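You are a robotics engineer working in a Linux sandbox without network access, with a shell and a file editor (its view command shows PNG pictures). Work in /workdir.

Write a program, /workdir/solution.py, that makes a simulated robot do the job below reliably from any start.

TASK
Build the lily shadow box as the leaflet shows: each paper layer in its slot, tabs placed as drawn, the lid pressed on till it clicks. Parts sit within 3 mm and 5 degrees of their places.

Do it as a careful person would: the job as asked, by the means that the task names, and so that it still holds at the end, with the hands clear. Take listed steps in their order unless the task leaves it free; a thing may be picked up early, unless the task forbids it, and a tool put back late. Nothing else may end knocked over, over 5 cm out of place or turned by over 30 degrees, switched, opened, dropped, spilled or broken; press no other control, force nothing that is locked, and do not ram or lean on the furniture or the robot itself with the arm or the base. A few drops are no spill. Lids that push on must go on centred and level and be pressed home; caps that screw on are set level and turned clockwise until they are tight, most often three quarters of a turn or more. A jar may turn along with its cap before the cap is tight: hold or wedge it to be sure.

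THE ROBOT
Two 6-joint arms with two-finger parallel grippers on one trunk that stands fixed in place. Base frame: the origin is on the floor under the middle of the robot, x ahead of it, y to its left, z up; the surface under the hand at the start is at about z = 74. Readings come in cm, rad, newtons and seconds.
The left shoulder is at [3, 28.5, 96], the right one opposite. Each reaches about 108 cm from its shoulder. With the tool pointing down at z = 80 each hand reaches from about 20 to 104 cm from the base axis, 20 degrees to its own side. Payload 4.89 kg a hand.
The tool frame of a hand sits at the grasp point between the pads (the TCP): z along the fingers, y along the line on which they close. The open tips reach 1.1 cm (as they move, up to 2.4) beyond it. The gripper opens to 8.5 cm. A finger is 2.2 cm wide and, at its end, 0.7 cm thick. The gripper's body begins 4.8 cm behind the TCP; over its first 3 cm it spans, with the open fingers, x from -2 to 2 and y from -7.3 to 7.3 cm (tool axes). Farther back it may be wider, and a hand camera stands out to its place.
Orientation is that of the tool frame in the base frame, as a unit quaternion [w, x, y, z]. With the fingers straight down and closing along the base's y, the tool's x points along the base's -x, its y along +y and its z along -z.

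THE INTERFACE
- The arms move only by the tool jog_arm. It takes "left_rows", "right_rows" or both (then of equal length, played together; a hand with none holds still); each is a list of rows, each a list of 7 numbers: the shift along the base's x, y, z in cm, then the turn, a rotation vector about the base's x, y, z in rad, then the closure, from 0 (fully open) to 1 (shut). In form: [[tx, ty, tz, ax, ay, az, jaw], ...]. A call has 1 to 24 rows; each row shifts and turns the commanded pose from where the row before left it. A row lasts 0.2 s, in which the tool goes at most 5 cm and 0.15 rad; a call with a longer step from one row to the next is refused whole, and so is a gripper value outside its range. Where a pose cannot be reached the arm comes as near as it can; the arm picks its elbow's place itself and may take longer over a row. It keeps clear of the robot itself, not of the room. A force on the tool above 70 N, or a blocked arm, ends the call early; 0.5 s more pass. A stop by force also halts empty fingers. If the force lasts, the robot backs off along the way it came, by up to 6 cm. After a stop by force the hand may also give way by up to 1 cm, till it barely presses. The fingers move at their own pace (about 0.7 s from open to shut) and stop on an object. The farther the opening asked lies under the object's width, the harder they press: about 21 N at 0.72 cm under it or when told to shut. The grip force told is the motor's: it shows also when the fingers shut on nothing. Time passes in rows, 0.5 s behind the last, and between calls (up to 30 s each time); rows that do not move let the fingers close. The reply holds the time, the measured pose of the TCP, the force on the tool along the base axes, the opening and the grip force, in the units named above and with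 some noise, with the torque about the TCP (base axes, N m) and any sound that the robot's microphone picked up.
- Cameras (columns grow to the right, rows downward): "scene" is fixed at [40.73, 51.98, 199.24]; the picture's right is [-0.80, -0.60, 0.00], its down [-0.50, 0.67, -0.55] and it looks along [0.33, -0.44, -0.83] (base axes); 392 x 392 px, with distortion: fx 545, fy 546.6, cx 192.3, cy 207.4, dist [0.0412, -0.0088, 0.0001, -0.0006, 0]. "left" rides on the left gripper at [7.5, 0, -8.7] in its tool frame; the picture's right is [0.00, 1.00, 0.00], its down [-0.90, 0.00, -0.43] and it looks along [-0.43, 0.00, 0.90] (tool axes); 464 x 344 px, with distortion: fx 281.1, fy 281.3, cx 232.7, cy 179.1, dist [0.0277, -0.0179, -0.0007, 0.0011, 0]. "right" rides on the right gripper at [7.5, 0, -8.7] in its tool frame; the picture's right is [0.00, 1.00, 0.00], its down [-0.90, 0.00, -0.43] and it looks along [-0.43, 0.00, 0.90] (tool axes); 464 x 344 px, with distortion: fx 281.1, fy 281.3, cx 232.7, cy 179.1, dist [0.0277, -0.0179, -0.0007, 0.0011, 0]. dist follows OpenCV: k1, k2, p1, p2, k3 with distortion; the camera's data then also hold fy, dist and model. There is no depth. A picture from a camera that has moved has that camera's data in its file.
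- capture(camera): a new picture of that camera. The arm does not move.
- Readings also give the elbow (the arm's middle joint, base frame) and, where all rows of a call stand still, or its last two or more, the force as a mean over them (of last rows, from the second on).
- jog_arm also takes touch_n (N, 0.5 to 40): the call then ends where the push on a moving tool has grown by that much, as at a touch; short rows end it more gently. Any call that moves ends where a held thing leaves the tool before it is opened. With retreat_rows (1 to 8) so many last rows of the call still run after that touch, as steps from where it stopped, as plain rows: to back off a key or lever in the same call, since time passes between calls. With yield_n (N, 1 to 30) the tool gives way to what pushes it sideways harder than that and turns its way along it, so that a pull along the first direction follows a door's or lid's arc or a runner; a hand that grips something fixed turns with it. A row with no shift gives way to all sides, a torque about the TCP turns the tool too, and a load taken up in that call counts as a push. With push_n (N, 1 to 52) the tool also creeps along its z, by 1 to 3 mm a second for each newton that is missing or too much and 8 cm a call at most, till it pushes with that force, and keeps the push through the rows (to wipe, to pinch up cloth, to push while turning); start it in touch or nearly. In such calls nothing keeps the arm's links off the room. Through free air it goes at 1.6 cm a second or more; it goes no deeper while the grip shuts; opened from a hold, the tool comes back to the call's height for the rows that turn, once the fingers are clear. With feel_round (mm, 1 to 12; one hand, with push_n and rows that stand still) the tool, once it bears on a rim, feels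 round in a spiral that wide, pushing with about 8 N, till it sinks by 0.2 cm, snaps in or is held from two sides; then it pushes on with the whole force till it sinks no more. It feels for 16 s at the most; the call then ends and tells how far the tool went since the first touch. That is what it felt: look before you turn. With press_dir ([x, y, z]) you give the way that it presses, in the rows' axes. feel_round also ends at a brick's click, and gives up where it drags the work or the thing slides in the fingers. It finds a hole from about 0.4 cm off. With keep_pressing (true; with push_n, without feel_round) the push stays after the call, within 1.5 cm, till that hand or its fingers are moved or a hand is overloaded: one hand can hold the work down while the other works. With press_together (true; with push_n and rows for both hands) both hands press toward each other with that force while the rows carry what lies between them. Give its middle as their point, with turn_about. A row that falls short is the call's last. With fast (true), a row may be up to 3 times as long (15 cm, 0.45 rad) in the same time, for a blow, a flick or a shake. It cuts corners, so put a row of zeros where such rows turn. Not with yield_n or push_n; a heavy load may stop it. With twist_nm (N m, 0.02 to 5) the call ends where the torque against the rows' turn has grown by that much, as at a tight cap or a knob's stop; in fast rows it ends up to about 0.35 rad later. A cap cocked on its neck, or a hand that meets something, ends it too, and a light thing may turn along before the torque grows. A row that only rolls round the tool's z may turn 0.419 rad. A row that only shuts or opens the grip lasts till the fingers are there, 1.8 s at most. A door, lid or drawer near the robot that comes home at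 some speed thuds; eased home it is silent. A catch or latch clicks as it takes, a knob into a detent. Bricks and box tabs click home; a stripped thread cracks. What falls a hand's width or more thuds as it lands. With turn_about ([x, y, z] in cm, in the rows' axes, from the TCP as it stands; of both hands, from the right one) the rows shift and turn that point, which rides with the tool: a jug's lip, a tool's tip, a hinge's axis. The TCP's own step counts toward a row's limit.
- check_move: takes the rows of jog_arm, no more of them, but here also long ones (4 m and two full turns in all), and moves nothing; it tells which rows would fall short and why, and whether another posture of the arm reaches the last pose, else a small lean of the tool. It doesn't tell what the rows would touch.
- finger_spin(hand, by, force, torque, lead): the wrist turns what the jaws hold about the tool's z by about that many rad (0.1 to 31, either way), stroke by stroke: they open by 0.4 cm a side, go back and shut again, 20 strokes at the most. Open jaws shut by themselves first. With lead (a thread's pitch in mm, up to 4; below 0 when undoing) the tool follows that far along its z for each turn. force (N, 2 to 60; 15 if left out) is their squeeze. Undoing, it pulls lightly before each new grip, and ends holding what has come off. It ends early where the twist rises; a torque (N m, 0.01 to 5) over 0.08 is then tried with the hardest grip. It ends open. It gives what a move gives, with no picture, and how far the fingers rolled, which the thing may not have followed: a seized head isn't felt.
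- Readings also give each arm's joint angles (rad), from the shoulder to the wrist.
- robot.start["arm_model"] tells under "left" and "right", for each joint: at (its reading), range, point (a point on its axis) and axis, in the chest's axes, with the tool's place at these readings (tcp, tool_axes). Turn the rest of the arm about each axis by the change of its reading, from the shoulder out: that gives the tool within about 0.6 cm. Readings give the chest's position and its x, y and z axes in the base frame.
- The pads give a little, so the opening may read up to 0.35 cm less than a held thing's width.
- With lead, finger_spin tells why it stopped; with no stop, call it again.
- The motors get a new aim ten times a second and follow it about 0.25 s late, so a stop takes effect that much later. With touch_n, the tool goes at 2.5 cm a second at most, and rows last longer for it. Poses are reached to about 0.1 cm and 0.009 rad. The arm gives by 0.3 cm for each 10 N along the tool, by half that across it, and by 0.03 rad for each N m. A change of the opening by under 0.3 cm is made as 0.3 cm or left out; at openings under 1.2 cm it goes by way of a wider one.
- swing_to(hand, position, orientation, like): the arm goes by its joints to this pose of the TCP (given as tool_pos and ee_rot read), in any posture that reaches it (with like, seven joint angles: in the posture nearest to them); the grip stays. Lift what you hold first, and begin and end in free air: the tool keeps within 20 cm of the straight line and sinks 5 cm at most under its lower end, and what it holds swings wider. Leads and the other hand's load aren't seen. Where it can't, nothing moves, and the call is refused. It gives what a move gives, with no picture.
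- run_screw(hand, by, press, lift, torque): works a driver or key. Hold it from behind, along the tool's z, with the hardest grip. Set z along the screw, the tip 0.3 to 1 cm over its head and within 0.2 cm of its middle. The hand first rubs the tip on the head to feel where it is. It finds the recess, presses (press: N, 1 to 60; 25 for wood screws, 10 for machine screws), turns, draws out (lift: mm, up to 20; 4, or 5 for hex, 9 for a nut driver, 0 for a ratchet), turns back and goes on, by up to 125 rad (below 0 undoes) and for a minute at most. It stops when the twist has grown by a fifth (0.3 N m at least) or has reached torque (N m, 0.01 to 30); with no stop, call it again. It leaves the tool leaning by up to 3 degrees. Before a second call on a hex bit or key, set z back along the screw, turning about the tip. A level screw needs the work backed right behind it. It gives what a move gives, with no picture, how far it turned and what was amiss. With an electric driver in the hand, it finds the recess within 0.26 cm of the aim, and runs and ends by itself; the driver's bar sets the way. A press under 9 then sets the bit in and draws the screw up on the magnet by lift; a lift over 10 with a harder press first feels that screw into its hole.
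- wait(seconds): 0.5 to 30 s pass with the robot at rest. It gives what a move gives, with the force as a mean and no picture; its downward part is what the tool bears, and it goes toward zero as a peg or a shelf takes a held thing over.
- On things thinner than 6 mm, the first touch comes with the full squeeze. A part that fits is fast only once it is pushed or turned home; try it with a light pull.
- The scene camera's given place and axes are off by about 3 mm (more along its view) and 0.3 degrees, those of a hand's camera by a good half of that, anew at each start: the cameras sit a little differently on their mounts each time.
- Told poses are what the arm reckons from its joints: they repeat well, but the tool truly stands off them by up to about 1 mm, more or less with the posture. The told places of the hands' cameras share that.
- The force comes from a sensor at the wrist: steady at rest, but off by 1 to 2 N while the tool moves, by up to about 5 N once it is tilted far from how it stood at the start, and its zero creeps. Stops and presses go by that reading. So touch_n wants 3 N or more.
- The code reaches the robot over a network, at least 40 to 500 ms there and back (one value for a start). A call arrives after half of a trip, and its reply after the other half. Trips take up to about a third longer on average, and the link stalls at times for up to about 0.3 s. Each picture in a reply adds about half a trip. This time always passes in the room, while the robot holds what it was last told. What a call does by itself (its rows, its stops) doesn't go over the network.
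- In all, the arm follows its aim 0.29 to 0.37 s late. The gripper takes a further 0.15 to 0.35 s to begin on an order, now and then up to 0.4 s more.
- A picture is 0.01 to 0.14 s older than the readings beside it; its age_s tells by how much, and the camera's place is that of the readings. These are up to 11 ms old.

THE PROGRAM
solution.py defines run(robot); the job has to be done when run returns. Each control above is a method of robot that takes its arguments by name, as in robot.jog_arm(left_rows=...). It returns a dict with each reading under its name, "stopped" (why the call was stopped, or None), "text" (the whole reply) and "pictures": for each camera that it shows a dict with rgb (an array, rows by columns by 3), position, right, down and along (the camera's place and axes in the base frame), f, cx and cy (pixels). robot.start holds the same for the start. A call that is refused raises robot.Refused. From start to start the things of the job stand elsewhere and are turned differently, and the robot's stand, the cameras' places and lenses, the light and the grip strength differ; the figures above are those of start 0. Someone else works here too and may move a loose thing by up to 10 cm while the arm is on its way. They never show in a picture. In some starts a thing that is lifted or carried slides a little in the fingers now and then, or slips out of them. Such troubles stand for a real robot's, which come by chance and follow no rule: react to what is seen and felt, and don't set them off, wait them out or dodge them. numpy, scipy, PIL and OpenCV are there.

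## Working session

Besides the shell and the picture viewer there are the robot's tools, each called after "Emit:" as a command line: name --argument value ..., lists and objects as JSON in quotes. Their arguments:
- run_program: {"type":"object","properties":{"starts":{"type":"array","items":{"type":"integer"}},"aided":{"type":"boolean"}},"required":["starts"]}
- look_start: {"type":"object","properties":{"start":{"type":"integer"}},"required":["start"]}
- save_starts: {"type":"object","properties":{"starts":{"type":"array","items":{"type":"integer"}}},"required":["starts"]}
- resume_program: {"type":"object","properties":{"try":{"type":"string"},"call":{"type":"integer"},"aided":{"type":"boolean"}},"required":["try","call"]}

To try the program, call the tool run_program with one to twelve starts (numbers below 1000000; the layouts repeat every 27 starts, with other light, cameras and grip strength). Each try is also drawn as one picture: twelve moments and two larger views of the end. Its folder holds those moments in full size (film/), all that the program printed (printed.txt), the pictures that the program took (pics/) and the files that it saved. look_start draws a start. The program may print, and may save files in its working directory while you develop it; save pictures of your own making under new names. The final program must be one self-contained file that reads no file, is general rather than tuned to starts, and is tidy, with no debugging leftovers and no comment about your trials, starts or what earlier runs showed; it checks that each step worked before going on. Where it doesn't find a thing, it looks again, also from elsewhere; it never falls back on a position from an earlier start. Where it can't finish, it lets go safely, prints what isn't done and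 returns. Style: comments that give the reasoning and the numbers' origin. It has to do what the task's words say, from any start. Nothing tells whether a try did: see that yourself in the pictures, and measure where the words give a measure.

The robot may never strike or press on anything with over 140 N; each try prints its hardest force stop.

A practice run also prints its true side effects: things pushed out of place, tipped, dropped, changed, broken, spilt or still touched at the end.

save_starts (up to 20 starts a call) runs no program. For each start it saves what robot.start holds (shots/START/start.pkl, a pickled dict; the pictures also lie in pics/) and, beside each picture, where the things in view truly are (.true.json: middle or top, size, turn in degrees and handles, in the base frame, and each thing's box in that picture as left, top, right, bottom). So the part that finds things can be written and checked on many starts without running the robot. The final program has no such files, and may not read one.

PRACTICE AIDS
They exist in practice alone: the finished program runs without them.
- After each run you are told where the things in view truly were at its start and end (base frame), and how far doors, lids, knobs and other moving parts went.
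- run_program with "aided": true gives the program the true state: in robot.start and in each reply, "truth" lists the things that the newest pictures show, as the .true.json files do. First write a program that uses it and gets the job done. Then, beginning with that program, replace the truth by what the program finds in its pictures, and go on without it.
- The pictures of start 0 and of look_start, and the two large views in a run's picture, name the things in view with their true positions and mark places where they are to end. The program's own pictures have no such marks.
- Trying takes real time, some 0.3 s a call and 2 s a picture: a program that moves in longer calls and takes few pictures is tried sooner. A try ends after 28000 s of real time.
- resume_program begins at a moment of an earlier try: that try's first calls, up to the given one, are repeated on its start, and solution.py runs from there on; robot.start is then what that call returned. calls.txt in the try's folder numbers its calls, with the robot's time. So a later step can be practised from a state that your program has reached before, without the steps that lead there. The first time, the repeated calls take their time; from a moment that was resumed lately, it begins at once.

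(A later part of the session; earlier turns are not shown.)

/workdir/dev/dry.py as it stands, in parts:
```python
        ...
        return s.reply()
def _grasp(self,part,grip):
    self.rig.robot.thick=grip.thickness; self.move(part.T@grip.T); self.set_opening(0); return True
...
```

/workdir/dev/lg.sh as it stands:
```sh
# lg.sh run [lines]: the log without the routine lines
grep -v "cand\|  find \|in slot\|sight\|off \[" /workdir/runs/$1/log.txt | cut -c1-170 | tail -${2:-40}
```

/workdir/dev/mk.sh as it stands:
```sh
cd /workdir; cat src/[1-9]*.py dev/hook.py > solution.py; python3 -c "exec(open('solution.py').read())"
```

```bash
cd /workdir; export OMP_NUM_THREADS=1; (timeout 550 python dev/dry.py $(seq 0 13) > /tmp/a.txt 2>&1 & timeout 550 python dev/dry.py $(seq 14 26) > /tmp/b.txt 2>&1; wait); cat /tmp/a.txt /tmp/b.txt | cut -c1-150 | tail -30; sh dev/mk.sh; (cat dev/drop2.py; echo "SEED=2; TARGET='cream'; MOST=4") >> solution.py
```

```text
Traceback (most recent call last):
  File "/workdir/dev/dry.py", line 52, in <module>
    t0=time.time(); job,res,warn=dry(LAY[s])
                                 ~~~^^^^^^^^
  File "/workdir/dev/dry.py", line 44, in dry
    try: job.build(); res='ok'
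         ~~~~~~~~~^^
  File "<string>", line 697, in build
  File "<string>", line 465, in bring_box
  File "<string>", line 435, in clear_lid
  File "<string>", line 353, in fetch
  File "<string>", line 316, in pick_up
  File "<string>", line 290, in try_grip
TypeError: _grasp() takes 3 positional arguments but 4 were given
Traceback (most recent call last):
  File "/workdir/dev/dry.py", line 52, in <module>
    t0=time.time(); job,res,warn=dry(LAY[s])
                                 ~~~^^^^^^^^
  File "/workdir/dev/dry.py", line 44, in dry
    try: job.build(); res='ok'
         ~~~~~~~~~^^
  File "<string>", line 697, in build
  File "<string>", line 465, in bring_box
  File "<string>", line 435, in clear_lid
  File "<string>", line 353, in fetch
  File "<string>", line 316, in pick_up
  File "<string>", line 290, in try_grip
TypeError: _grasp() takes 3 positional arguments but 4 were given
```

```bash
cd /workdir; grep -n "_grasp\|sight" dev/dry.py | cut -c1-160; sed -i 's/def _grasp(self,part,grip)/def _grasp(self,part,grip,beyond=0)/; s/def _grasp(s,part,grip)/def _grasp(s,part,grip,beyond=0)/; s/def _grasp(s,p,g)/def _grasp(s,p,g,beyond=0)/' dev/dry.py; export OMP_NUM_THREADS=1; (timeout 550 python dev/dry.py $(seq 0 13) > /tmp/a.txt 2>&1 & timeout 550 python dev/dry.py $(seq 14 26) > /tmp/b.txt 2>&1; wait); cat /tmp/a.txt /tmp/b.txt | cut -c1-120 | tail -30
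```

```text
27:def _grasp(self,part,grip):
29:Arm.grasp=_grasp
34:def _sight(s,arm,*o): arm.load.place(arm.load_pose); s.box.support=1; return True
35:Job.sight=_sight; Job.face_window=lambda s,v:None
0 ok box [ 67. -12. -90.] slides ['b32/32'] lid 1 over 0 ['  go: felt'] [] 8s
1 ok box [ 73.   0. -90.] slides ['b23/23'] lid 1 over 0 ['  go: felt'] [] 8s
2 ok box [ 73.   0. -90.] slides ['b19/19'] lid 1 over 0 ['  go: felt'] [] 6s
3 ok box [ 73.  -0. -90.] slides ['b27/27'] lid 1 over 0 ['  go: felt'] [] 7s
4 ok box [74.  2. 90.] slides ['b21/21'] lid 1 over 0 ['  go: felt'] [] 8s
5 ok box [74.  2. 90.] slides ['b21/21', 'r12/12', 'r12/12'] lid 1 over 0 ['  go: felt'] [] 7s
6 ok box [73.  0. 90.] slides ['b9/9', 'r4/4', 'r4/4'] lid 0 over 0 [] [] 7s
7 ok box [74.  2. 90.] slides ['b23/23', 'r8/8', 'r8/8'] lid 1 over 0 ['  go: felt'] [] 10s
8 ok box [ 73.   2. -90.] slides ['b25/25'] lid 1 over 0 ['  go: felt'] [] 7s
9 ok box [71.  6. 90.] slides ['b27/27', 'r12/12', 'r12/12'] lid 1 over 0 ['  go: felt'] [] 8s
10 ok box [74.  2. 90.] slides ['b19/19', 'r12/12', 'r12/12'] lid 1 over 0 ['  go: felt'] [] 7s
11 ok box [ 70.  -4. -90.] slides ['b25/25'] lid 1 over 0 ['  go: felt'] [] 8s
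12 ok box [ 73.  -0. -90.] slides ['b33/33'] lid 1 over 0 ['  go: felt'] [] 8s
13 ok box [74.  2. 90.] slides ['b25/25'] lid 1 over 0 ['  go: felt'] [] 8s
14 ok box [ 73.   0. -90.] slides ['b26/26'] lid 1 over 0 ['  go: felt'] [] 8s
15 ok box [70. -4. 90.] slides ['b29/29'] lid 1 over 0 ['  go: felt'] [] 8s
16 ok box [71. -2. 90.] slides ['b19/19', 'r11/11', 'r11/11'] lid 1 over 0 ['  go: felt'] [] 8s
17 ok box [74.  2. 90.] slides ['b21/21', 'r13/13', 'r13/13'] lid 1 over 0 ['  go: felt'] [] 8s
18 ok box [73.  0. 90.] slides ['b21/21'] lid 1 over 0 ['  go: felt'] [] 8s
19 ok box [ 73.   0. -90.] slides ['b13/13', 'r9/9', 'r7/7', 'r9/9', 'r7/7'] lid 1 over 0 ['  go: felt'] [] 8s
20 ok box [73. -0. 90.] slides ['b25/25', 'r5/5', 'r5/5', 'r5/5', 'r5/5'] lid 1 over 0 ['  go: felt'] [] 10s
21 ok box [74.  2. 90.] slides ['b35/35', 'r7/7', 'r7/7'] lid 1 over 0 ['  go: felt'] [] 9s
22 ok box [71.  6. 90.] slides ['b25/25', 'r7/7', 'r7/7', 'r7/7', 'r7/7'] lid 1 over 0 ['  go: felt'] [] 7s
23 ok box [ 72.  -2. -90.] slides ['b35/35'] lid 1 over 0 ['  go: felt'] [] 7s
24 ok box [73.  4. 90.] slides ['b23/23', 'r8/8', 'r13/13', 'r8/8', 'r13/13'] lid 1 over 0 ['  go: felt'] [] 9s
25 ok box [73.  2. 90.] slides ['b24/24', 'r5/5', 'r17/17', 'r5/5', 'r17/17'] lid 2 over 0 ['  go: felt', '  go: felt'] 
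26 ok box [73.  4. 90.] slides ['b15/44', 'b31/31'] lid 1 over 0 ['  go: felt'] [] 8s
```

Emit:
run_program --starts '[23,6,0,5,13,16,20,25]' --aided true

```text
start 23: the program ran to its end; ended at 1016 s after 451 calls; force stops 0; side effects: none; picture: runs/027_start23/film.png
truly, at the start (base frame, cm): shadow box middle [97.6, -2.9, 80.4], turned -12.0 degrees; black paper layer middle [74.5, -23.2, 81.6], turned -91.0 degrees; green paper layer middle [81.1, 21.7, 81.6], turned -74.0 degrees; yellow paper layer middle [86.5, -23.5, 81.6], turned -91.0 degrees; red paper layer middle [70.1, 18.4, 81.6], turned -74.0 degrees; pink paper layer middle [80.5, -23.3, 81.6], turned -91.0 degrees; teal paper layer middle [86.9, 23.3, 81.6], turned -74.0 degrees; blue paper layer middle [75.8, 20.1, 81.6], turned -74.0 degrees; cream paper layer middle [68.5, -23.1, 81.6], turned -91.0 degrees; shadow box lid middle [73.4, -6.6, 76.9], turned 171.0 degrees; slotted rack middle [78.5, 20.9, 75.1], turned -74.0 degrees; slotted rack middle [77.3, -23.3, 75.1], turned -91.0 degrees
truly, at the end (base frame, cm): shadow box middle [72.5, -1.9, 80.4], turned -90.0 degrees; black paper layer middle [74.5, -23.2, 81.6], turned -91.0 degrees; green paper layer middle [81.1, 21.7, 81.6], turned -74.0 degrees; yellow paper layer middle [86.5, -23.5, 81.6], turned -91.0 degrees; red paper layer middle [70.1, 18.4, 81.6], turned -74.0 degrees; pink paper layer middle [80.5, -23.3, 81.6], turned -91.0 degrees; teal paper layer middle [86.9, 23.3, 81.6], turned -74.0 degrees; blue paper layer middle [75.8, 20.1, 81.6], turned -74.0 degrees; cream paper layer middle [75.6, -2.0, 81.8], turned -90.0 degrees; shadow box lid middle [77.6, -42.1, 76.9],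 turned -3.0 degrees
Not done: practice ends, drops 4. Not in place: blue layer, teal layer, pink layer, red layer, yellow layer, green layer, black layer, lid.

start 6: the program ran to its end; ended at 908 s after 404 calls; force stops 0; side effects: none; picture: runs/027_start6/film.png
truly, at the start (base frame, cm): shadow box middle [77.3, -3.2, 80.4], turned 84.0 degrees; black paper layer middle [71.1, -37.8, 81.6], turned -101.0 degrees; green paper layer middle [84.7, 17.9, 81.6], turned -109.0 degrees; yellow paper layer middle [82.8, -40.0, 81.6], turned -101.0 degrees; red paper layer middle [73.8, 21.6, 81.6], turned -109.0 degrees; pink paper layer middle [76.9, -38.9, 81.6], turned -101.0 degrees; teal paper layer middle [90.4, 15.9, 81.6], turned -109.0 degrees; blue paper layer middle [79.5, 19.7, 81.6], turned -109.0 degrees; cream paper layer middle [65.2, -36.6, 81.6], turned -101.0 degrees; shadow box lid middle [69.6, -18.9, 76.9], turned -6.0 degrees; slotted rack middle [82.1, 18.8, 75.1], turned -109.0 degrees
truly, at the end (base frame, cm): shadow box middle [72.3, 0.2, 80.4], turned 90.0 degrees; black paper layer middle [71.1, -37.8, 81.6], turned -101.0 degrees; green paper layer middle [84.7, 17.9, 81.6], turned -109.0 degrees; yellow paper layer middle [82.8, -40.0, 81.6], turned -101.0 degrees; red paper layer middle [73.8, 21.6, 81.6], turned -109.0 degrees; pink paper layer middle [76.9, -38.9, 81.6], turned -101.0 degrees; teal paper layer middle [90.4, 15.9, 81.6], turned -109.0 degrees; blue paper layer middle [79.5, 19.7, 81.6], turned -109.0 degrees; cream paper layer middle [69.1, 0.1, 81.8], turned 91.0 degrees; shadow box lid middle [69.6, -19.0, 76.9], turned -6.0 degrees; slotted rack middle [73.8, -38.3, 75.1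], turned -101.0 degrees
Not done: practice ends, drops 4. Not in place: blue layer, teal layer, pink layer, red layer, yellow layer, green layer, black layer, lid.

start 0: the program ran to its end; ended at 603 s after 276 calls; force stops 0; side effects: none; picture: runs/027_start0/film.png
truly, at the start (base frame, cm): shadow box middle [85.3, -9.5, 80.4], turned -177.0 degrees; black paper layer middle [79.2, -37.0, 81.6], turned -106.0 degrees; green paper layer middle [76.6, 7.6, 81.6], turned -85.0 degrees; yellow paper layer middle [90.7, -40.4, 81.6], turned -106.0 degrees; red paper layer middle [65.0, 6.5, 81.6], turned -85.0 degrees; pink paper layer middle [84.9, -38.7, 81.6], turned -106.0 degrees; teal paper layer middle [82.5, 8.1, 81.6], turned -85.0 degrees; blue paper layer middle [71.0, 7.1, 81.6], turned -85.0 degrees; cream paper layer middle [73.4, -35.3, 81.6], turned -106.0 degrees; shadow box lid middle [68.2, -13.0, 76.9], turned -69.0 degrees; slotted rack middle [81.8, -37.7, 75.1], turned -106.0 degrees; slotted rack middle [73.8, 7.3, 75.1], turned -85.0 degrees
truly, at the end (base frame, cm): shadow box middle [67.2, -12.2, 80.4], turned -90.0 degrees; black paper layer middle [79.2, -37.0, 81.6], turned -106.0 degrees; green paper layer middle [76.6, 7.6, 81.6], turned -85.0 degrees; yellow paper layer middle [90.7, -40.4, 81.6], turned -106.0 degrees; red paper layer middle [65.0, 6.5, 81.6], turned -85.0 degrees; pink paper layer middle [84.9, -38.7, 81.6], turned -106.0 degrees; teal paper layer middle [82.5, 8.1, 81.6], turned -85.0 degrees; blue paper layer middle [71.0, 7.1, 81.6], turned -85.0 degrees; cream paper layer middle [70.3, -12.2, 81.8], turned -90.0 degrees; shadow box lid middle [71.1, -54.0, 76.9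], turned 0.0 degrees
Not done: practice ends, drops 4. Not in place: blue layer, teal layer, pink layer, red layer, yellow layer, green layer, black layer, lid.

start 5: the program ran to its end; ended at 779 s after 352 calls; force stops 0; side effects: none; picture: runs/027_start5/film.png
truly, at the start (base frame, cm): shadow box middle [88.6, -4.5, 80.4], turned 84.0 degrees; black paper layer middle [76.0, -35.0, 81.6], turned -94.0 degrees; green paper layer middle [90.6, 17.9, 81.6], turned -111.0 degrees; yellow paper layer middle [88.0, -35.8, 81.6], turned -94.0 degrees; red paper layer middle [79.8, 22.1, 81.6], turned -111.0 degrees; pink paper layer middle [82.0, -35.4, 81.6], turned -94.0 degrees; teal paper layer middle [96.2, 15.7, 81.6], turned -111.0 degrees; blue paper layer middle [85.4, 19.9, 81.6], turned -111.0 degrees; cream paper layer middle [70.0, -34.6, 81.6], turned -94.0 degrees; shadow box lid middle [71.6, -15.6, 76.9], turned -96.0 degrees; slotted rack middle [78.8, -35.2, 75.1], turned -94.0 degrees
truly, at the end (base frame, cm): shadow box middle [74.2, 2.2, 80.4], turned 90.0 degrees; black paper layer middle [76.0, -35.0, 81.6], turned -94.0 degrees; green paper layer middle [90.6, 17.9, 81.6], turned -111.0 degrees; yellow paper layer middle [88.0, -35.8, 81.6], turned -94.0 degrees; red paper layer middle [79.8, 22.1, 81.6], turned -111.0 degrees; pink paper layer middle [82.0, -35.4, 81.6], turned -94.0 degrees; teal paper layer middle [96.2, 15.7, 81.6], turned -111.0 degrees; blue paper layer middle [85.4, 19.9, 81.6], turned -111.0 degrees; cream paper layer middle [71.0, 2.2, 81.8], turned 90.0 degrees; shadow box lid middle [68.6, -16.1, 76.9], turned -180.0 degrees; slotted rack middle [78.8, -35.2, 75.1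], turned -94.0 degrees
Not done: practice ends, drops 4. Not in place: blue layer, teal layer, pink layer, red layer, yellow layer, green layer, black layer, lid.

start 13: the program ran to its end; ended at 706 s after 315 calls; force stops 0; side effects: none; picture: runs/027_start13/film.png
truly, at the start (base frame, cm): shadow box middle [92.6, 5.3, 80.4], turned 60.0 degrees; black paper layer middle [79.0, -30.0, 81.6], turned -101.0 degrees; green paper layer middle [77.1, 27.4, 81.6], turned -122.0 degrees; yellow paper layer middle [90.8, -32.2, 81.6], turned -101.0 degrees; red paper layer middle [67.3, 33.6, 81.6], turned -122.0 degrees; pink paper layer middle [84.9, -31.1, 81.6], turned -101.0 degrees; teal paper layer middle [82.2, 24.2, 81.6], turned -122.0 degrees; blue paper layer middle [72.4, 30.4, 81.6], turned -122.0 degrees; cream paper layer middle [73.1, -28.9, 81.6], turned -101.0 degrees; shadow box lid middle [73.7, 2.8, 76.9], turned -102.0 degrees
truly, at the end (base frame, cm): shadow box middle [73.7, 2.0, 80.4], turned 90.0 degrees; black paper layer middle [79.0, -30.0, 81.6], turned -101.0 degrees; green paper layer middle [77.1, 27.4, 81.6], turned -122.0 degrees; yellow paper layer middle [90.8, -32.2, 81.6], turned -101.0 degrees; red paper layer middle [67.3, 33.6, 81.6], turned -122.0 degrees; pink paper layer middle [84.9, -31.1, 81.6], turned -101.0 degrees; teal paper layer middle [82.2, 24.2, 81.6], turned -122.0 degrees; blue paper layer middle [72.4, 30.4, 81.6], turned -122.0 degrees; cream paper layer middle [70.5, 2.1, 81.8], turned 90.0 degrees; shadow box lid middle [87.1, 41.9, 76.9], turned -30.0 degrees; slotted rack middle [74.8, 28.9, 75.1], turned -122.0 degrees
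Not done: practice ends, drops 4. Not in place: blue layer, teal layer, pink layer, red layer, yellow layer, green layer, black layer, lid.

start 16: the program ran to its end; ended at 906 s after 363 calls; force stops 0; side effects: none; picture: runs/027_start16/film.png
truly, at the start (base frame, cm): shadow box middle [83.8, -6.7, 80.4], turned 69.0 degrees; black paper layer middle [77.6, -29.5, 81.6], turned -84.0 degrees; green paper layer middle [91.8, 18.4, 81.6], turned -76.0 degrees; yellow paper layer middle [89.6, -28.3, 81.6], turned -84.0 degrees; red paper layer middle [80.6, 15.7, 81.6], turned -76.0 degrees; pink paper layer middle [83.6, -28.9, 81.6], turned -84.0 degrees; teal paper layer middle [97.7, 19.9, 81.6], turned -76.0 degrees; blue paper layer middle [86.5, 17.1, 81.6], turned -76.0 degrees; cream paper layer middle [71.7, -30.1, 81.6], turned -84.0 degrees; shadow box lid middle [68.6, 0.4, 76.9], turned -79.0 degrees
truly, at the end (base frame, cm): shadow box middle [71.2, -1.8, 80.4], turned 90.0 degrees; black paper layer middle [77.7, -30.0, 81.6], turned -84.0 degrees; green paper layer middle [91.8, 18.4, 81.6], turned -76.0 degrees; yellow paper layer middle [89.8, -28.7, 81.6], turned -84.0 degrees; red paper layer middle [80.6, 15.7, 81.6], turned -76.0 degrees; pink paper layer middle [83.7, -29.4, 81.6], turned -84.0 degrees; teal paper layer middle [97.7, 19.9, 81.6], turned -76.0 degrees; blue paper layer middle [86.5, 17.1, 81.6], turned -76.0 degrees; cream paper layer middle [68.1, -1.9, 81.8], turned 90.0 degrees; shadow box lid middle [68.4, 44.1, 76.9], turned -90.0 degrees
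Not done: practice ends, drops 4. Not in place: blue layer, teal layer, pink layer, red layer, yellow layer, green layer, black layer, lid.

start 20: the program ran to its end; ended at 664 s after 305 calls; force stops 0; side effects: none; picture: runs/027_start20/film.png
truly, at the start (base frame, cm): shadow box middle [90.6, -6.2, 80.4], turned 151.0 degrees; black paper layer middle [83.0, -31.4, 81.6], turned -70.0 degrees; green paper layer middle [88.0, 22.2, 81.6], turned -84.0 degrees; yellow paper layer middle [94.3, -27.4, 81.6], turned -70.0 degrees; red paper layer middle [76.5, 21.0, 81.6], turned -84.0 degrees; pink paper layer middle [88.7, -29.4, 81.6], turned -70.0 degrees; teal paper layer middle [93.9, 22.9, 81.6], turned -84.0 degrees; blue paper layer middle [82.4, 21.6, 81.6], turned -84.0 degrees; cream paper layer middle [77.4, -33.5, 81.6], turned -70.0 degrees; shadow box lid middle [69.2, -8.4, 76.9], turned 179.0 degrees; slotted rack middle [85.6, -30.5, 75.1], turned -70.0 degrees
truly, at the end (base frame, cm): shadow box middle [72.7, -0.3, 80.4], turned 93.0 degrees; black paper layer middle [83.0, -31.4, 81.6], turned -70.0 degrees; green paper layer middle [88.0, 22.2, 81.6], turned -84.0 degrees; yellow paper layer middle [94.3, -27.4, 81.6], turned -70.0 degrees; red paper layer middle [76.5, 21.0, 81.6], turned -84.0 degrees; pink paper layer middle [88.7, -29.4, 81.6], turned -70.0 degrees; teal paper layer middle [93.9, 22.9, 81.6], turned -84.0 degrees; blue paper layer middle [82.4, 21.6, 81.6], turned -84.0 degrees; cream paper layer middle [69.5, -0.5, 81.8], turned 93.0 degrees; shadow box lid middle [86.5, -54.0, 76.9], turned -150.0 degrees
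Not done: practice ends, drops 4. Not in place: blue layer, teal layer, pink layer, red layer, yellow layer, green layer, black layer, lid.

start 25: the program ran to its end; ended at 662 s after 245 calls; force stops 0; side effects: none; picture: runs/027_start25/film.png
truly, at the start (base frame, cm): shadow box middle [89.5, 6.1, 80.4], turned 149.0 degrees; black paper layer middle [89.9, -15.1, 81.6], turned -93.0 degrees; green paper layer middle [89.1, 34.0, 81.6], turned -75.0 degrees; yellow paper layer middle [101.9, -15.7, 81.6], turned -93.0 degrees; red paper layer middle [77.9, 31.0, 81.6], turned -75.0 degrees; pink paper layer middle [95.9, -15.4, 81.6], turned -93.0 degrees; teal paper layer middle [94.9, 35.5, 81.6], turned -75.0 degrees; blue paper layer middle [83.7, 32.5, 81.6], turned -75.0 degrees; cream paper layer middle [83.9, -14.8, 81.6], turned -93.0 degrees; shadow box lid middle [73.3, 5.0, 76.9], turned 91.0 degrees
truly, at the end (base frame, cm): shadow box middle [72.7, 3.8, 80.4], turned 88.0 degrees; black paper layer middle [89.3, -15.1, 81.6], turned -93.0 degrees; green paper layer middle [89.1, 34.0, 81.6], turned -75.0 degrees; yellow paper layer middle [101.9, -15.7, 81.6], turned -93.0 degrees; red paper layer middle [77.9, 31.0, 81.6], turned -75.0 degrees; pink paper layer middle [95.9, -15.4, 81.6], turned -93.0 degrees; teal paper layer middle [94.9, 35.5, 81.6], turned -75.0 degrees; blue paper layer middle [83.7, 32.5, 81.6], turned -75.0 degrees; cream paper layer middle [70.0, 3.9, 81.8], turned 93.0 degrees; shadow box lid middle [73.4, 54.0, 76.9], turned -180.0 degrees
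Not done: the cream layer is nowhere to be seen. Not in place: cream layer, blue layer, teal layer, pink layer, red layer, yellow layer, green layer, black layer, lid.
```

```bash
cd /workdir; ls; ls src dev; wc -l src/*; sh dev/lg.sh 027_start25 120
```

```text
dev
old
pics
runs
shots
solution.py
src
start0
view
dev:
base.py
drop.py
drop2.py
dry.py
e1.py
e2.py
e3.py
e4.py
e5.py
exp1.py
exp2.py
falls.pkl
falls.py
final.py
ft.sh
hook.py
kin.py
layouts.pkl
layouts.py
lg.sh
mk.sh
mont.py
mount6.pkl
pics.py
resume.py
rot.py
rp.py
shots.py
sub.py
sum.sh
survey.py
survey2.py
t1.py
t10.py
t11.py
t12.py
t13.py
t14.py
t15.py
t16.py
t17.py
t18.py
t19.py
t2.py
t20.py
t3.py
t30.py
t31.py
t32.py
t33.py
t34.py
t35.py
t36.py
t4.py
t40.py
t41.py
t42.py
t5.py
t50.py
t51.py
t52.py
t53.py
t54.py
t55.py
t56.py
t57.py
t6.py
t60.py
t61.py
t7.py
t8.py
t9.py
vis0.py
vt.py

src:
10_geometry.py
20_shapes.py
30_vision.py
40_arm.py
45_grips.py
50_plan.py
60_job.py
    75 src/10_geometry.py
   217 src/20_shapes.py
   438 src/30_vision.py
   212 src/40_arm.py
   294 src/45_grips.py
   124 src/50_plan.py
   713 src/60_job.py
  2073 total
 11 window vote -13.996364
 11 table (np.float64(63.5), np.float64(-62.5), np.float64(67.0))
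 11   pick lid left thick 1.4 drawback 0.0 cost 2.9 [0.   0.   6.29] lean 0.00
 16   confirm lid 1.00 458 [-0.13  0.08  0.03  0.   -0.    0.  ] ERR [-0.03 -0.1   0.03] tilt 0/0
 19   lift cost 0.0 [0.  0.  2.5 0.  0.  0. ]
 19   lift [-0.05  0.05  2.52] [ 0.  0. -0.] 1.41
 20   set down lid [73.5  54.   80.29]
 20   go: felt
 29       TRUTH shadow box lid [73.3, 5.0, 76.9] -> [73.4, 54.0, 76.9] -180.0 0
 29 slide shadow box left 23 23 [89.46  5.92  2.59] [72.5   4.    1.57]
 43       TRUTH shadow box [89.5, 6.1, 80.4] -> [72.5, 3.7, 80.4] 90.0 0
 63 window vote 7.329251
 70 took cream 0 0.4
 75 TEST DROP cream [ 75.16  -3.24 105.12] width 0.0
 76 LOST cream [ 75.16  -3.24 105.12]
 84       TRUTH cream paper layer [83.9, -14.8, 81.6] -> [86.6, -7.8, 82.3] -177.0 73
 94   fallen cream 1.28 sup 0.91 [86.48 -7.84 82.44] ERR [-0.12 -0.04  0.14] tilt 73/73
102   fallen cream 1.41 sup 0.90 [86.48 -7.83 82.4 ] ERR [-0.12 -0.03  0.1 ] tilt 73/73
102   pick cream right thick 0.4 drawback 2.0 cost 5.4 [ 7.4  -4.75  0.  ] lean 0.30
107   confirm cream 0.97 365 [ 0.1   0.11  0.08 -0.    0.01  0.  ] ERR [-0.03  0.04  0.22] tilt 73/73
110   lift cost 0.2 [ 1.25  1.25  1.77 -0.   -0.    0.  ]
110   lift [1.12 1.22 2.1 ] [ 0.01  0.   -0.  ] 0.35
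111   hand over [ 83.5   0.  101. ] lean 0.68 0.91 to 0.4 0.0 True
137 TEST DROP cream [ 69.77   7.43 105.5 ] width 0.0
138 LOST cream [ 69.77   7.43 105.5 ]
158   fallen cream 1.11 sup 0.57 [70.09  5.16 90.6 ] ERR [-0.01  0.36  0.4 ] tilt 31/33
166   fallen cream 1.46 sup 0.88 [70.04  4.75 90.26] ERR [-0.06 -0.05  0.06] tilt 33/33
166   pick cream left thick 0.4 drawback 0.0 cost 0.9 [3.9 1.1 0. ] lean 0.58
171   confirm cream 0.99 374 [ 0.03  0.03  0.04 -0.01 -0.   -0.  ] ERR [-0.03  0.    0.07] tilt 33/33
174   lift cost 0.2 [ 1.77  0.    1.77 -0.   -0.    0.  ]
174   lift [1.83 0.05 1.78] [ 0.  0. -0.] 0.4
178 TEST DROP cream [ 70.1    9.49 104.66] width 0.0
179 LOST cream [ 70.1    9.49 104.66]
197   fallen cream 0.00 sup 0.38 [99.23 13.7  92.96] ERR [29.23  9.8  11.16] tilt 86/0
205   fallen cream 0.00 sup 0.31 [102.08  13.78  92.05] ERR [32.08  9.88 10.25] tilt 94/0
215   fallen cream 0.88 sup 0.37 [117.95  20.38  76.94] ERR [47.95 16.48 -4.86] tilt 108/0
223   fallen cream 0.42 sup 0.29 [118.17   2.14  77.6 ] ERR [48.17 -1.76 -4.2 ] tilt 78/0
233   fallen cream 0.00 sup 0.33 [91.05  9.68 97.1 ] ERR [21.05  5.78 15.3 ] tilt 56/0
241   fallen cream 0.00 sup 0.26 [91.34  9.88 96.43] ERR [21.34  5.98 14.63] tilt 58/0
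```

```bash
cd /workdir; cat src/10_geometry.py src/20_shapes.py
```

```text
import contextlib
import functools
import itertools
from collections import namedtuple

import cv2
import numpy as np
from scipy.ndimage import gaussian_filter
from scipy.optimize import linear_sum_assignment
from scipy.spatial.transform import Rotation

# ----------------------------------------------------------------------------------------------
# Poses are 4x4 matrices in cm; angles are in rad.
# ----------------------------------------------------------------------------------------------
X, Y, Z = np.eye(3)


def unit(v):
    return np.asarray(v, float) / np.linalg.norm(v)


def pose(position=(0, 0, 0), turn=(0, 0, 0)):
    """Pose from a position and a rotation vector."""
    T = np.eye(4)
    T[:3, :3] = Rotation.from_rotvec(turn).as_matrix()
    T[:3, 3] = position
    return T


def frame(position, x, z):
    """Pose with the given z axis and its x axis as near as possible to the given one."""
    z = unit(z)
    x = unit(x - z * np.dot(x, z))
    T = np.eye(4)
    T[:3] = np.column_stack([x, np.cross(z, x), z, position])
    return T


def shifted(T, by):
    """The pose moved along the base axes."""
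    return pose(by) @ T


def inverse(T):
    return np.linalg.inv(T)


def apply(T, points):
    return np.asarray(points, float) @ T[:3, :3].T + T[:3, 3]


def step(A, B):
    """Shift and rotation vector, in base axes, that lead from pose A to pose B."""
    return B[:3, 3] - A[:3, 3], Rotation.from_matrix(B[:3, :3] @ A[:3, :3].T).as_rotvec()


def gap(A, B):
    """Distance and angle between two poses."""
    shift, turn = step(A, B)
    return np.linalg.norm(shift), np.linalg.norm(turn)


def yaw_of(T):
    return np.arctan2(T[1, 0], T[0, 0])


def wrap(angle):
    return (angle + np.pi) % (2 * np.pi) - np.pi


def all_of(*axes):
    """All combinations of the axes' values, one a row."""
    return np.stack(np.meshgrid(*axes, indexing="ij"), -1).reshape(-1, len(axes)).astype(float)


# ----------------------------------------------------------------------------------------------
# The kit. Sizes (cm) are measured from close pictures of the parts.
# Box, lid and rack: origin under the middle, z up, x along the layers, front (window) toward -y.
# Layer: origin over the middle at the height of the tab's top, x to the right, y up, z to the front.
# ----------------------------------------------------------------------------------------------
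TABLE_Z = 74.0
WORK_DEPTH = 95.0       # the leaflet stands farther away than this
BOX_HALF, BOX_INNER, BOX_HEIGHT, BOX_FLOOR = (7.51, 4.41), (6.71, 3.8), 12.8, 1.0
BAND_HALF, BAND_Z = (7.85, 4.75), (11.4, 12.0)      # the wooden band on which the lid comes to rest
WINDOW_HALF, WINDOW_BOTTOM = 5.9, 1.8
SLOT_PITCH = 0.9
LID_HALF, LID_HEIGHT, LID_WALL, HANDLE_HALF, HANDLE_TOP = (7.85, 4.75), 3.4, 0.3, (3.0, 0.7), 5.8
RACK_HALF, RACK_PLATE, RACK_PITCH, RAIL_HALF, RAIL_TOP, RAIL_WALL = (7.5, 11.5), 0.8, 6.0, (7.2, 0.74), 2.2, 0.4
LAYER_HALF, LAYER_HEIGHT, LAYER_THICK, BAR, TAB_HALF, TAB_HEIGHT = 6.6, 13.6, 0.4, 0.9, 1.2, 1.8

# Steps 2 to 9 of the leaflet: from the back wall to the window, each with the place of its tab
# as seen through the window.
TABS = {"cream": 4.2, "blue": 1.4, "teal": -1.4, "pink": -4.2,
        "red": 4.2, "yellow": 1.4, "green": -1.4, "black": -4.2}
# Rectangles (x from, x to, y from, y to), mirrored in x, that cover the thin picture in each frame.
PICTURES = {"cream": [(0, 5.7, -12.7, -2.7)],
            "blue": [(0, 5.7, -12.7, -7.0)],
            "teal": [(1.8, 5.7, -12.2, -6.0), (1.8, 3.4, -6.0, -3.8)],
            "pink": [(0, 1.6, -7.5, -2.7), (0, 4.7, -10.5, -7.5)],
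            "red": [(0, 4.7, -8.3, -5.0), (0, 1.6, -12.7, -8.3)],
            "yellow": [(0, 2.3, -10.0, -5.5), (0, 0.2, -12.7, -10.0)],
            "green": [(1.4, 5.4, -12.7, -8.8)],
            "black": [(2.8, 5.7, -5.4, -2.7), (2.8, 5.7, -12.7, -10.0)]}
UPRIGHT = frame((0, 0, 0), X, -Y)       # a layer that stands in box or rack, facing the front
FACINGS = np.eye(4), pose(turn=np.pi * Y)

# Colours relative to the table's, which takes out light and white balance:
# log(red / green), log(blue / green), green.
COLOURS = {"table": (0.0, 0.0, 0.9), "white": (-0.13, 0.15, 1.45), "wood": (0.06, -0.22, 1.15),
           "cream": (-0.11, 0.0, 1.5), "black": (-0.1, 0.2, 0.33), "yellow": (0.0, -0.8, 1.35),
           "pink": (0.15, 0.29, 1.2), "red": (1.0, 0.5, 0.4), "blue": (-0.45, 0.48, 0.85),
           "teal": (-0.9, 0.07, 0.75), "green": (-0.55, -0.6, 0.85)}


def cuboid(half, z):
    return np.array([-half[0], -half[1], z[0]]), np.array([half[0], half[1], z[1]])


def outline(half, spacing):
    """Points along a rectangle round the origin."""
    xs, ys = (np.linspace(-h, h, int(2 * h / spacing) + 2) for h in half)
    return [(x, y) for x in xs for y in (ys[0], ys[-1])] + [(x, y) for x in (xs[0], xs[-1]) for y in ys[1:-1]]


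def grid(half, spacing):
    """Points that fill a rectangle round the origin."""
    return list(itertools.product(*(np.linspace(-h, h, int(2 * h / spacing) + 2) for h in half)))


def walls(half, thick, z):
    """Four cuboids, inside a rectangle round the origin."""
    return [np.sort([[*corner, z[0]], [*(corner - 2 * t * half - n * thick), z[1]]], axis=0)
            for n, t in ((X[:2], Y[:2]), (-X[:2], Y[:2]), (Y[:2], X[:2]), (-Y[:2], X[:2]))
            for corner in [(n + t) * half]]


def skin(solids, spacing):
    """Points on the faces of cuboids."""
    points = []
    for low, high in solids:
        block = np.stack(np.meshgrid(*(np.linspace(a, b, int((b - a) / spacing) + 2) for a, b in zip(low, high))), -1)
        points.append(block[((block == low) | (block == high)).any(axis=-1)])
    return np.concatenate(points)


class Shape:
    """What is known of a part: the cuboids that it is made of (pieces), fewer that do for hiding
    things (solids), edges to fit, and colour marks (point, colour, weight) for the coarse search."""

    def __init__(self):
        self.pieces, self.solids, self.marks = [], [], []
        self.edges = np.zeros((0, 4, 3))        # point, direction, normal of face 1 and of face 2
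        self.cues, self.creases = np.array([], str), np.array([], bool)

    def points(self):
        return skin(self.pieces, 0.5)

    def middle(self):
        return (self.points.min(axis=0) + self.points.max(axis=0)) / 2

    def add_edge(self, a, b, face1, face2, cue, crease=False):
        """The cue names the image feature that is higher on face 1 than beyond the edge. A crease
        shows whenever face 1 does; other edges are used only where they are the part's outline."""
        a, b = np.array(a, float), np.array(b, float)
        length = np.linalg.norm(b - a)
        spots = np.linspace(0.3, length - 0.3, max(int(length / 0.4), 1))
        rows = [(a + unit(b - a) * s, unit(b - a), face1, face2) for s in spots]
        self.edges = np.concatenate([self.edges, rows])
        self.cues = np.append(self.cues, [cue] * len(rows))
        self.creases = np.append(self.creases, [crease] * len(rows))

    def add_solid(self, low, high, cue=None, skip=()):
        """A cuboid and, with a cue, its edges except those of the faces whose normals are in skip."""
        self.solids.append((np.array(low, float), np.array(high, float)))
        if cue is None:
            return
        for i, j, k in ((0, 1, 2), (0, 2, 1), (1, 2, 0)):
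            for si, sj in itertools.product((-1, 1), repeat=2):
                faces = si * np.eye(3)[i], sj * np.eye(3)[j]
                if high[k] - low[k] < 1 or any(f @ s > 0 for f in faces for s in skip):
                    continue
                a = np.where(faces[0] + faces[1] > 0, high, low)
                self.add_edge(a, a + np.eye(3)[k] * (high[k] - low[k]), *faces, cue)

    def add_marks(self, points, z, colour, weight):
        self.marks += [(np.array([x, y, z]), colour, weight / len(points)) for x, y in points]


def sides(half, z):
    """Ends and outward normal of the four sides of a level rectangle."""
    for n, t in ((X, Y), (-X, Y), (Y, X), (-Y, X)):
        middle, along = n * [*half, 0] + z * Z, t * [*half, 0]
        yield middle - along, middle + along, n


def box_shape():
    s = Shape()
    (x, y), (xi, yi), top = BOX_HALF, BOX_INNER, BOX_HEIGHT
    sides_of_box = walls(BOX_HALF, np.subtract(BOX_HALF, BOX_INNER), (0, top))
    s.pieces = sides_of_box + walls(BAND_HALF, 0.3, BAND_Z)
    s.solids = sides_of_box + [cuboid(BAND_HALF, BAND_Z)]
    for a, b, n in sides(BOX_HALF, top):
        s.add_edge(a, b, Z, n, "light")
    for a, b, n in sides(BOX_INNER, top):
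        s.add_edge(a, b, Z, -n, "light", crease=True)
    for a, b, n in sides(BOX_HALF, BAND_Z[1]):
        s.add_edge(a, b, n, -Z, "cold", crease=True)
    for a, b, n in sides(BOX_HALF, 0):
        s.add_edge(a, b, n, -Z, "light", crease=True)
    for sx, sy in itertools.product((-1, 1), repeat=2):
        s.add_edge((sx * x, sy * y, 0.5), (sx * x, sy * y, BAND_Z[0] - 0.5), sx * X, sy * Y, "light")
    # A bright ring at the rim's height, darker on both sides of it, over walls that hide the table.
    s.add_marks(outline(((x + xi) / 2, (y + yi) / 2), 1.0), top, "light", 2.0)
    s.add_marks(outline((x + 0.7, y + 0.7), 1.0), top, "light", -1.0)
    s.add_marks(outline((xi - 0.6, yi - 0.6), 1.0), top, "light", -1.0)
    s.add_marks(outline(BOX_INNER, 3.0), 6.0, "table", -0.3)
    return s


def lid_shape():
    s = Shape()
    s.add_solid(*cuboid(LID_HALF, (0, LID_HEIGHT)), "light")
    s.add_solid(*cuboid(HANDLE_HALF, (LID_HEIGHT, HANDLE_TOP)))
    s.pieces = walls(LID_HALF, LID_WALL, (0, LID_HEIGHT)) + [cuboid(LID_HALF, (LID_HEIGHT - 0.4, LID_HEIGHT)), s.solids[1]]
    s.add_marks(outline(np.subtract(LID_HALF, 0.7), 1.0), LID_HEIGHT, "white", 1.0)
    s.add_marks(outline(np.add(LID_HALF, 0.7), 1.0), LID_HEIGHT, "white", -0.8)
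    s.add_marks(grid(np.subtract(HANDLE_HALF, 0.4), 0.6), HANDLE_TOP, "wood", 0.6)
    return s


def layer_shape(name):
    s = Shape()
    half, tab = LAYER_THICK / 2, TABS[name]
    s.add_solid((-LAYER_HALF, -LAYER_HEIGHT, -half), (LAYER_HALF, -TAB_HEIGHT, half), name)
    s.add_solid((tab - TAB_HALF, -TAB_HEIGHT, -half), (tab + TAB_HALF, 0, half), name, skip=[-Y])
    middle, reach = (LAYER_HEIGHT + TAB_HEIGHT) / 2, (LAYER_HEIGHT - TAB_HEIGHT) / 2
    s.pieces = [bar - middle * Y for bar in walls((LAYER_HALF, reach), BAR, (-half, half))] + [s.solids[1]]
    s.pieces += [np.sort([[sign * x0, y0, -0.05], [sign * x1, y1, 0.05]], axis=0)
                 for x0, x1, y0, y1 in PICTURES[name] for sign in (1, -1)]
    for inset, weight in ((BAR / 2, 1.0), (-0.5, -1.0)):    # on the frame, and beside it
        ring = outline((LAYER_HALF - inset, reach - inset), 1.0)
        s.add_marks([(x, y - middle) for x, y in ring], 0, name, weight)
    for side, weight in ((1, 0.2), (-1, -0.2)):             # the tab tells front from back
        s.add_marks([(side * tab + x, y - TAB_HEIGHT / 2) for x, y in grid((0.8, 0.5), 0.8)], 0, name, weight)
    window = np.subtract(grid((LAYER_HALF - 1.6, reach - 1.6), 1.6), (0, middle))
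    outside = np.min([np.max([x0 - abs(window[:, 0]), abs(window[:, 0]) - x1, y0 - window[:, 1], window[:, 1] - y1], axis=0)
                      for x0, x1, y0, y1 in PICTURES[name]], axis=0)
    s.add_marks(window[outside < 0], 0, name, 0.3)          # the picture tells up from down
    s.add_marks(window[outside > 0.3], 0, name, -0.3)
    return s


LAYERS = {name: layer_shape(name) for name in TABS}


def in_rack(place):
    """Pose of a layer in the rack's frame; places count from the front."""
    return pose((0, (place - 1.5) * RACK_PITCH, RACK_PLATE + LAYER_HEIGHT)) @ UPRIGHT


def in_box(name):
    """Pose of a layer that is home, in the box's frame."""
    slot = list(TABS).index(name)
    return pose((0, (3.5 - slot) * SLOT_PITCH, BOX_FLOOR + LAYER_HEIGHT)) @ UPRIGHT


def rack_shape(filled):
    """A rack with layers in these places."""
    s = Shape()
    s.add_solid(*cuboid(RACK_HALF, (0, RACK_PLATE)))
    s.pieces = s.solids[:1]
    for a, b, n in sides(RACK_HALF, RACK_PLATE):
        s.add_edge(a, b, Z, n, "warm", crease=True)
    for place in range(4):
        along = in_rack(place)[1, 3] * Y
        s.add_solid(*np.add(cuboid(RAIL_HALF, (RACK_PLATE, RAIL_TOP)), along))
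        s.pieces += [wall + along for wall in walls(RAIL_HALF, RAIL_WALL, (RACK_PLATE, RAIL_TOP))]
        for a, b, n in sides(RAIL_HALF, RAIL_TOP):
            s.add_edge(a + along, b + along, Z, n, "light", crease=True)
    s.add_marks(outline(np.subtract(RACK_HALF, 0.7), 1.5), RACK_PLATE, "wood", 1.0)
    s.add_marks(outline(np.add(RACK_HALF, 0.8), 1.5), RACK_PLATE, "wood", -1.0)
    for place in filled:
        y, top = in_rack(place)[1, 3], RACK_PLATE + LAYER_HEIGHT - TAB_HEIGHT
        bar = np.linspace(-6, 6, 9)
        s.add_marks([(x, y) for x in bar], top - 0.4, "paper", 0.4)
        s.add_marks([(x, y + dy) for x in bar for dy in (-1.5, 1.5)], top + 0.6, "paper", -0.2)
        s.add_marks([(x, y) for x in (-6.15, 6.15)], top - 4, "paper", 0.15)
    return s
```

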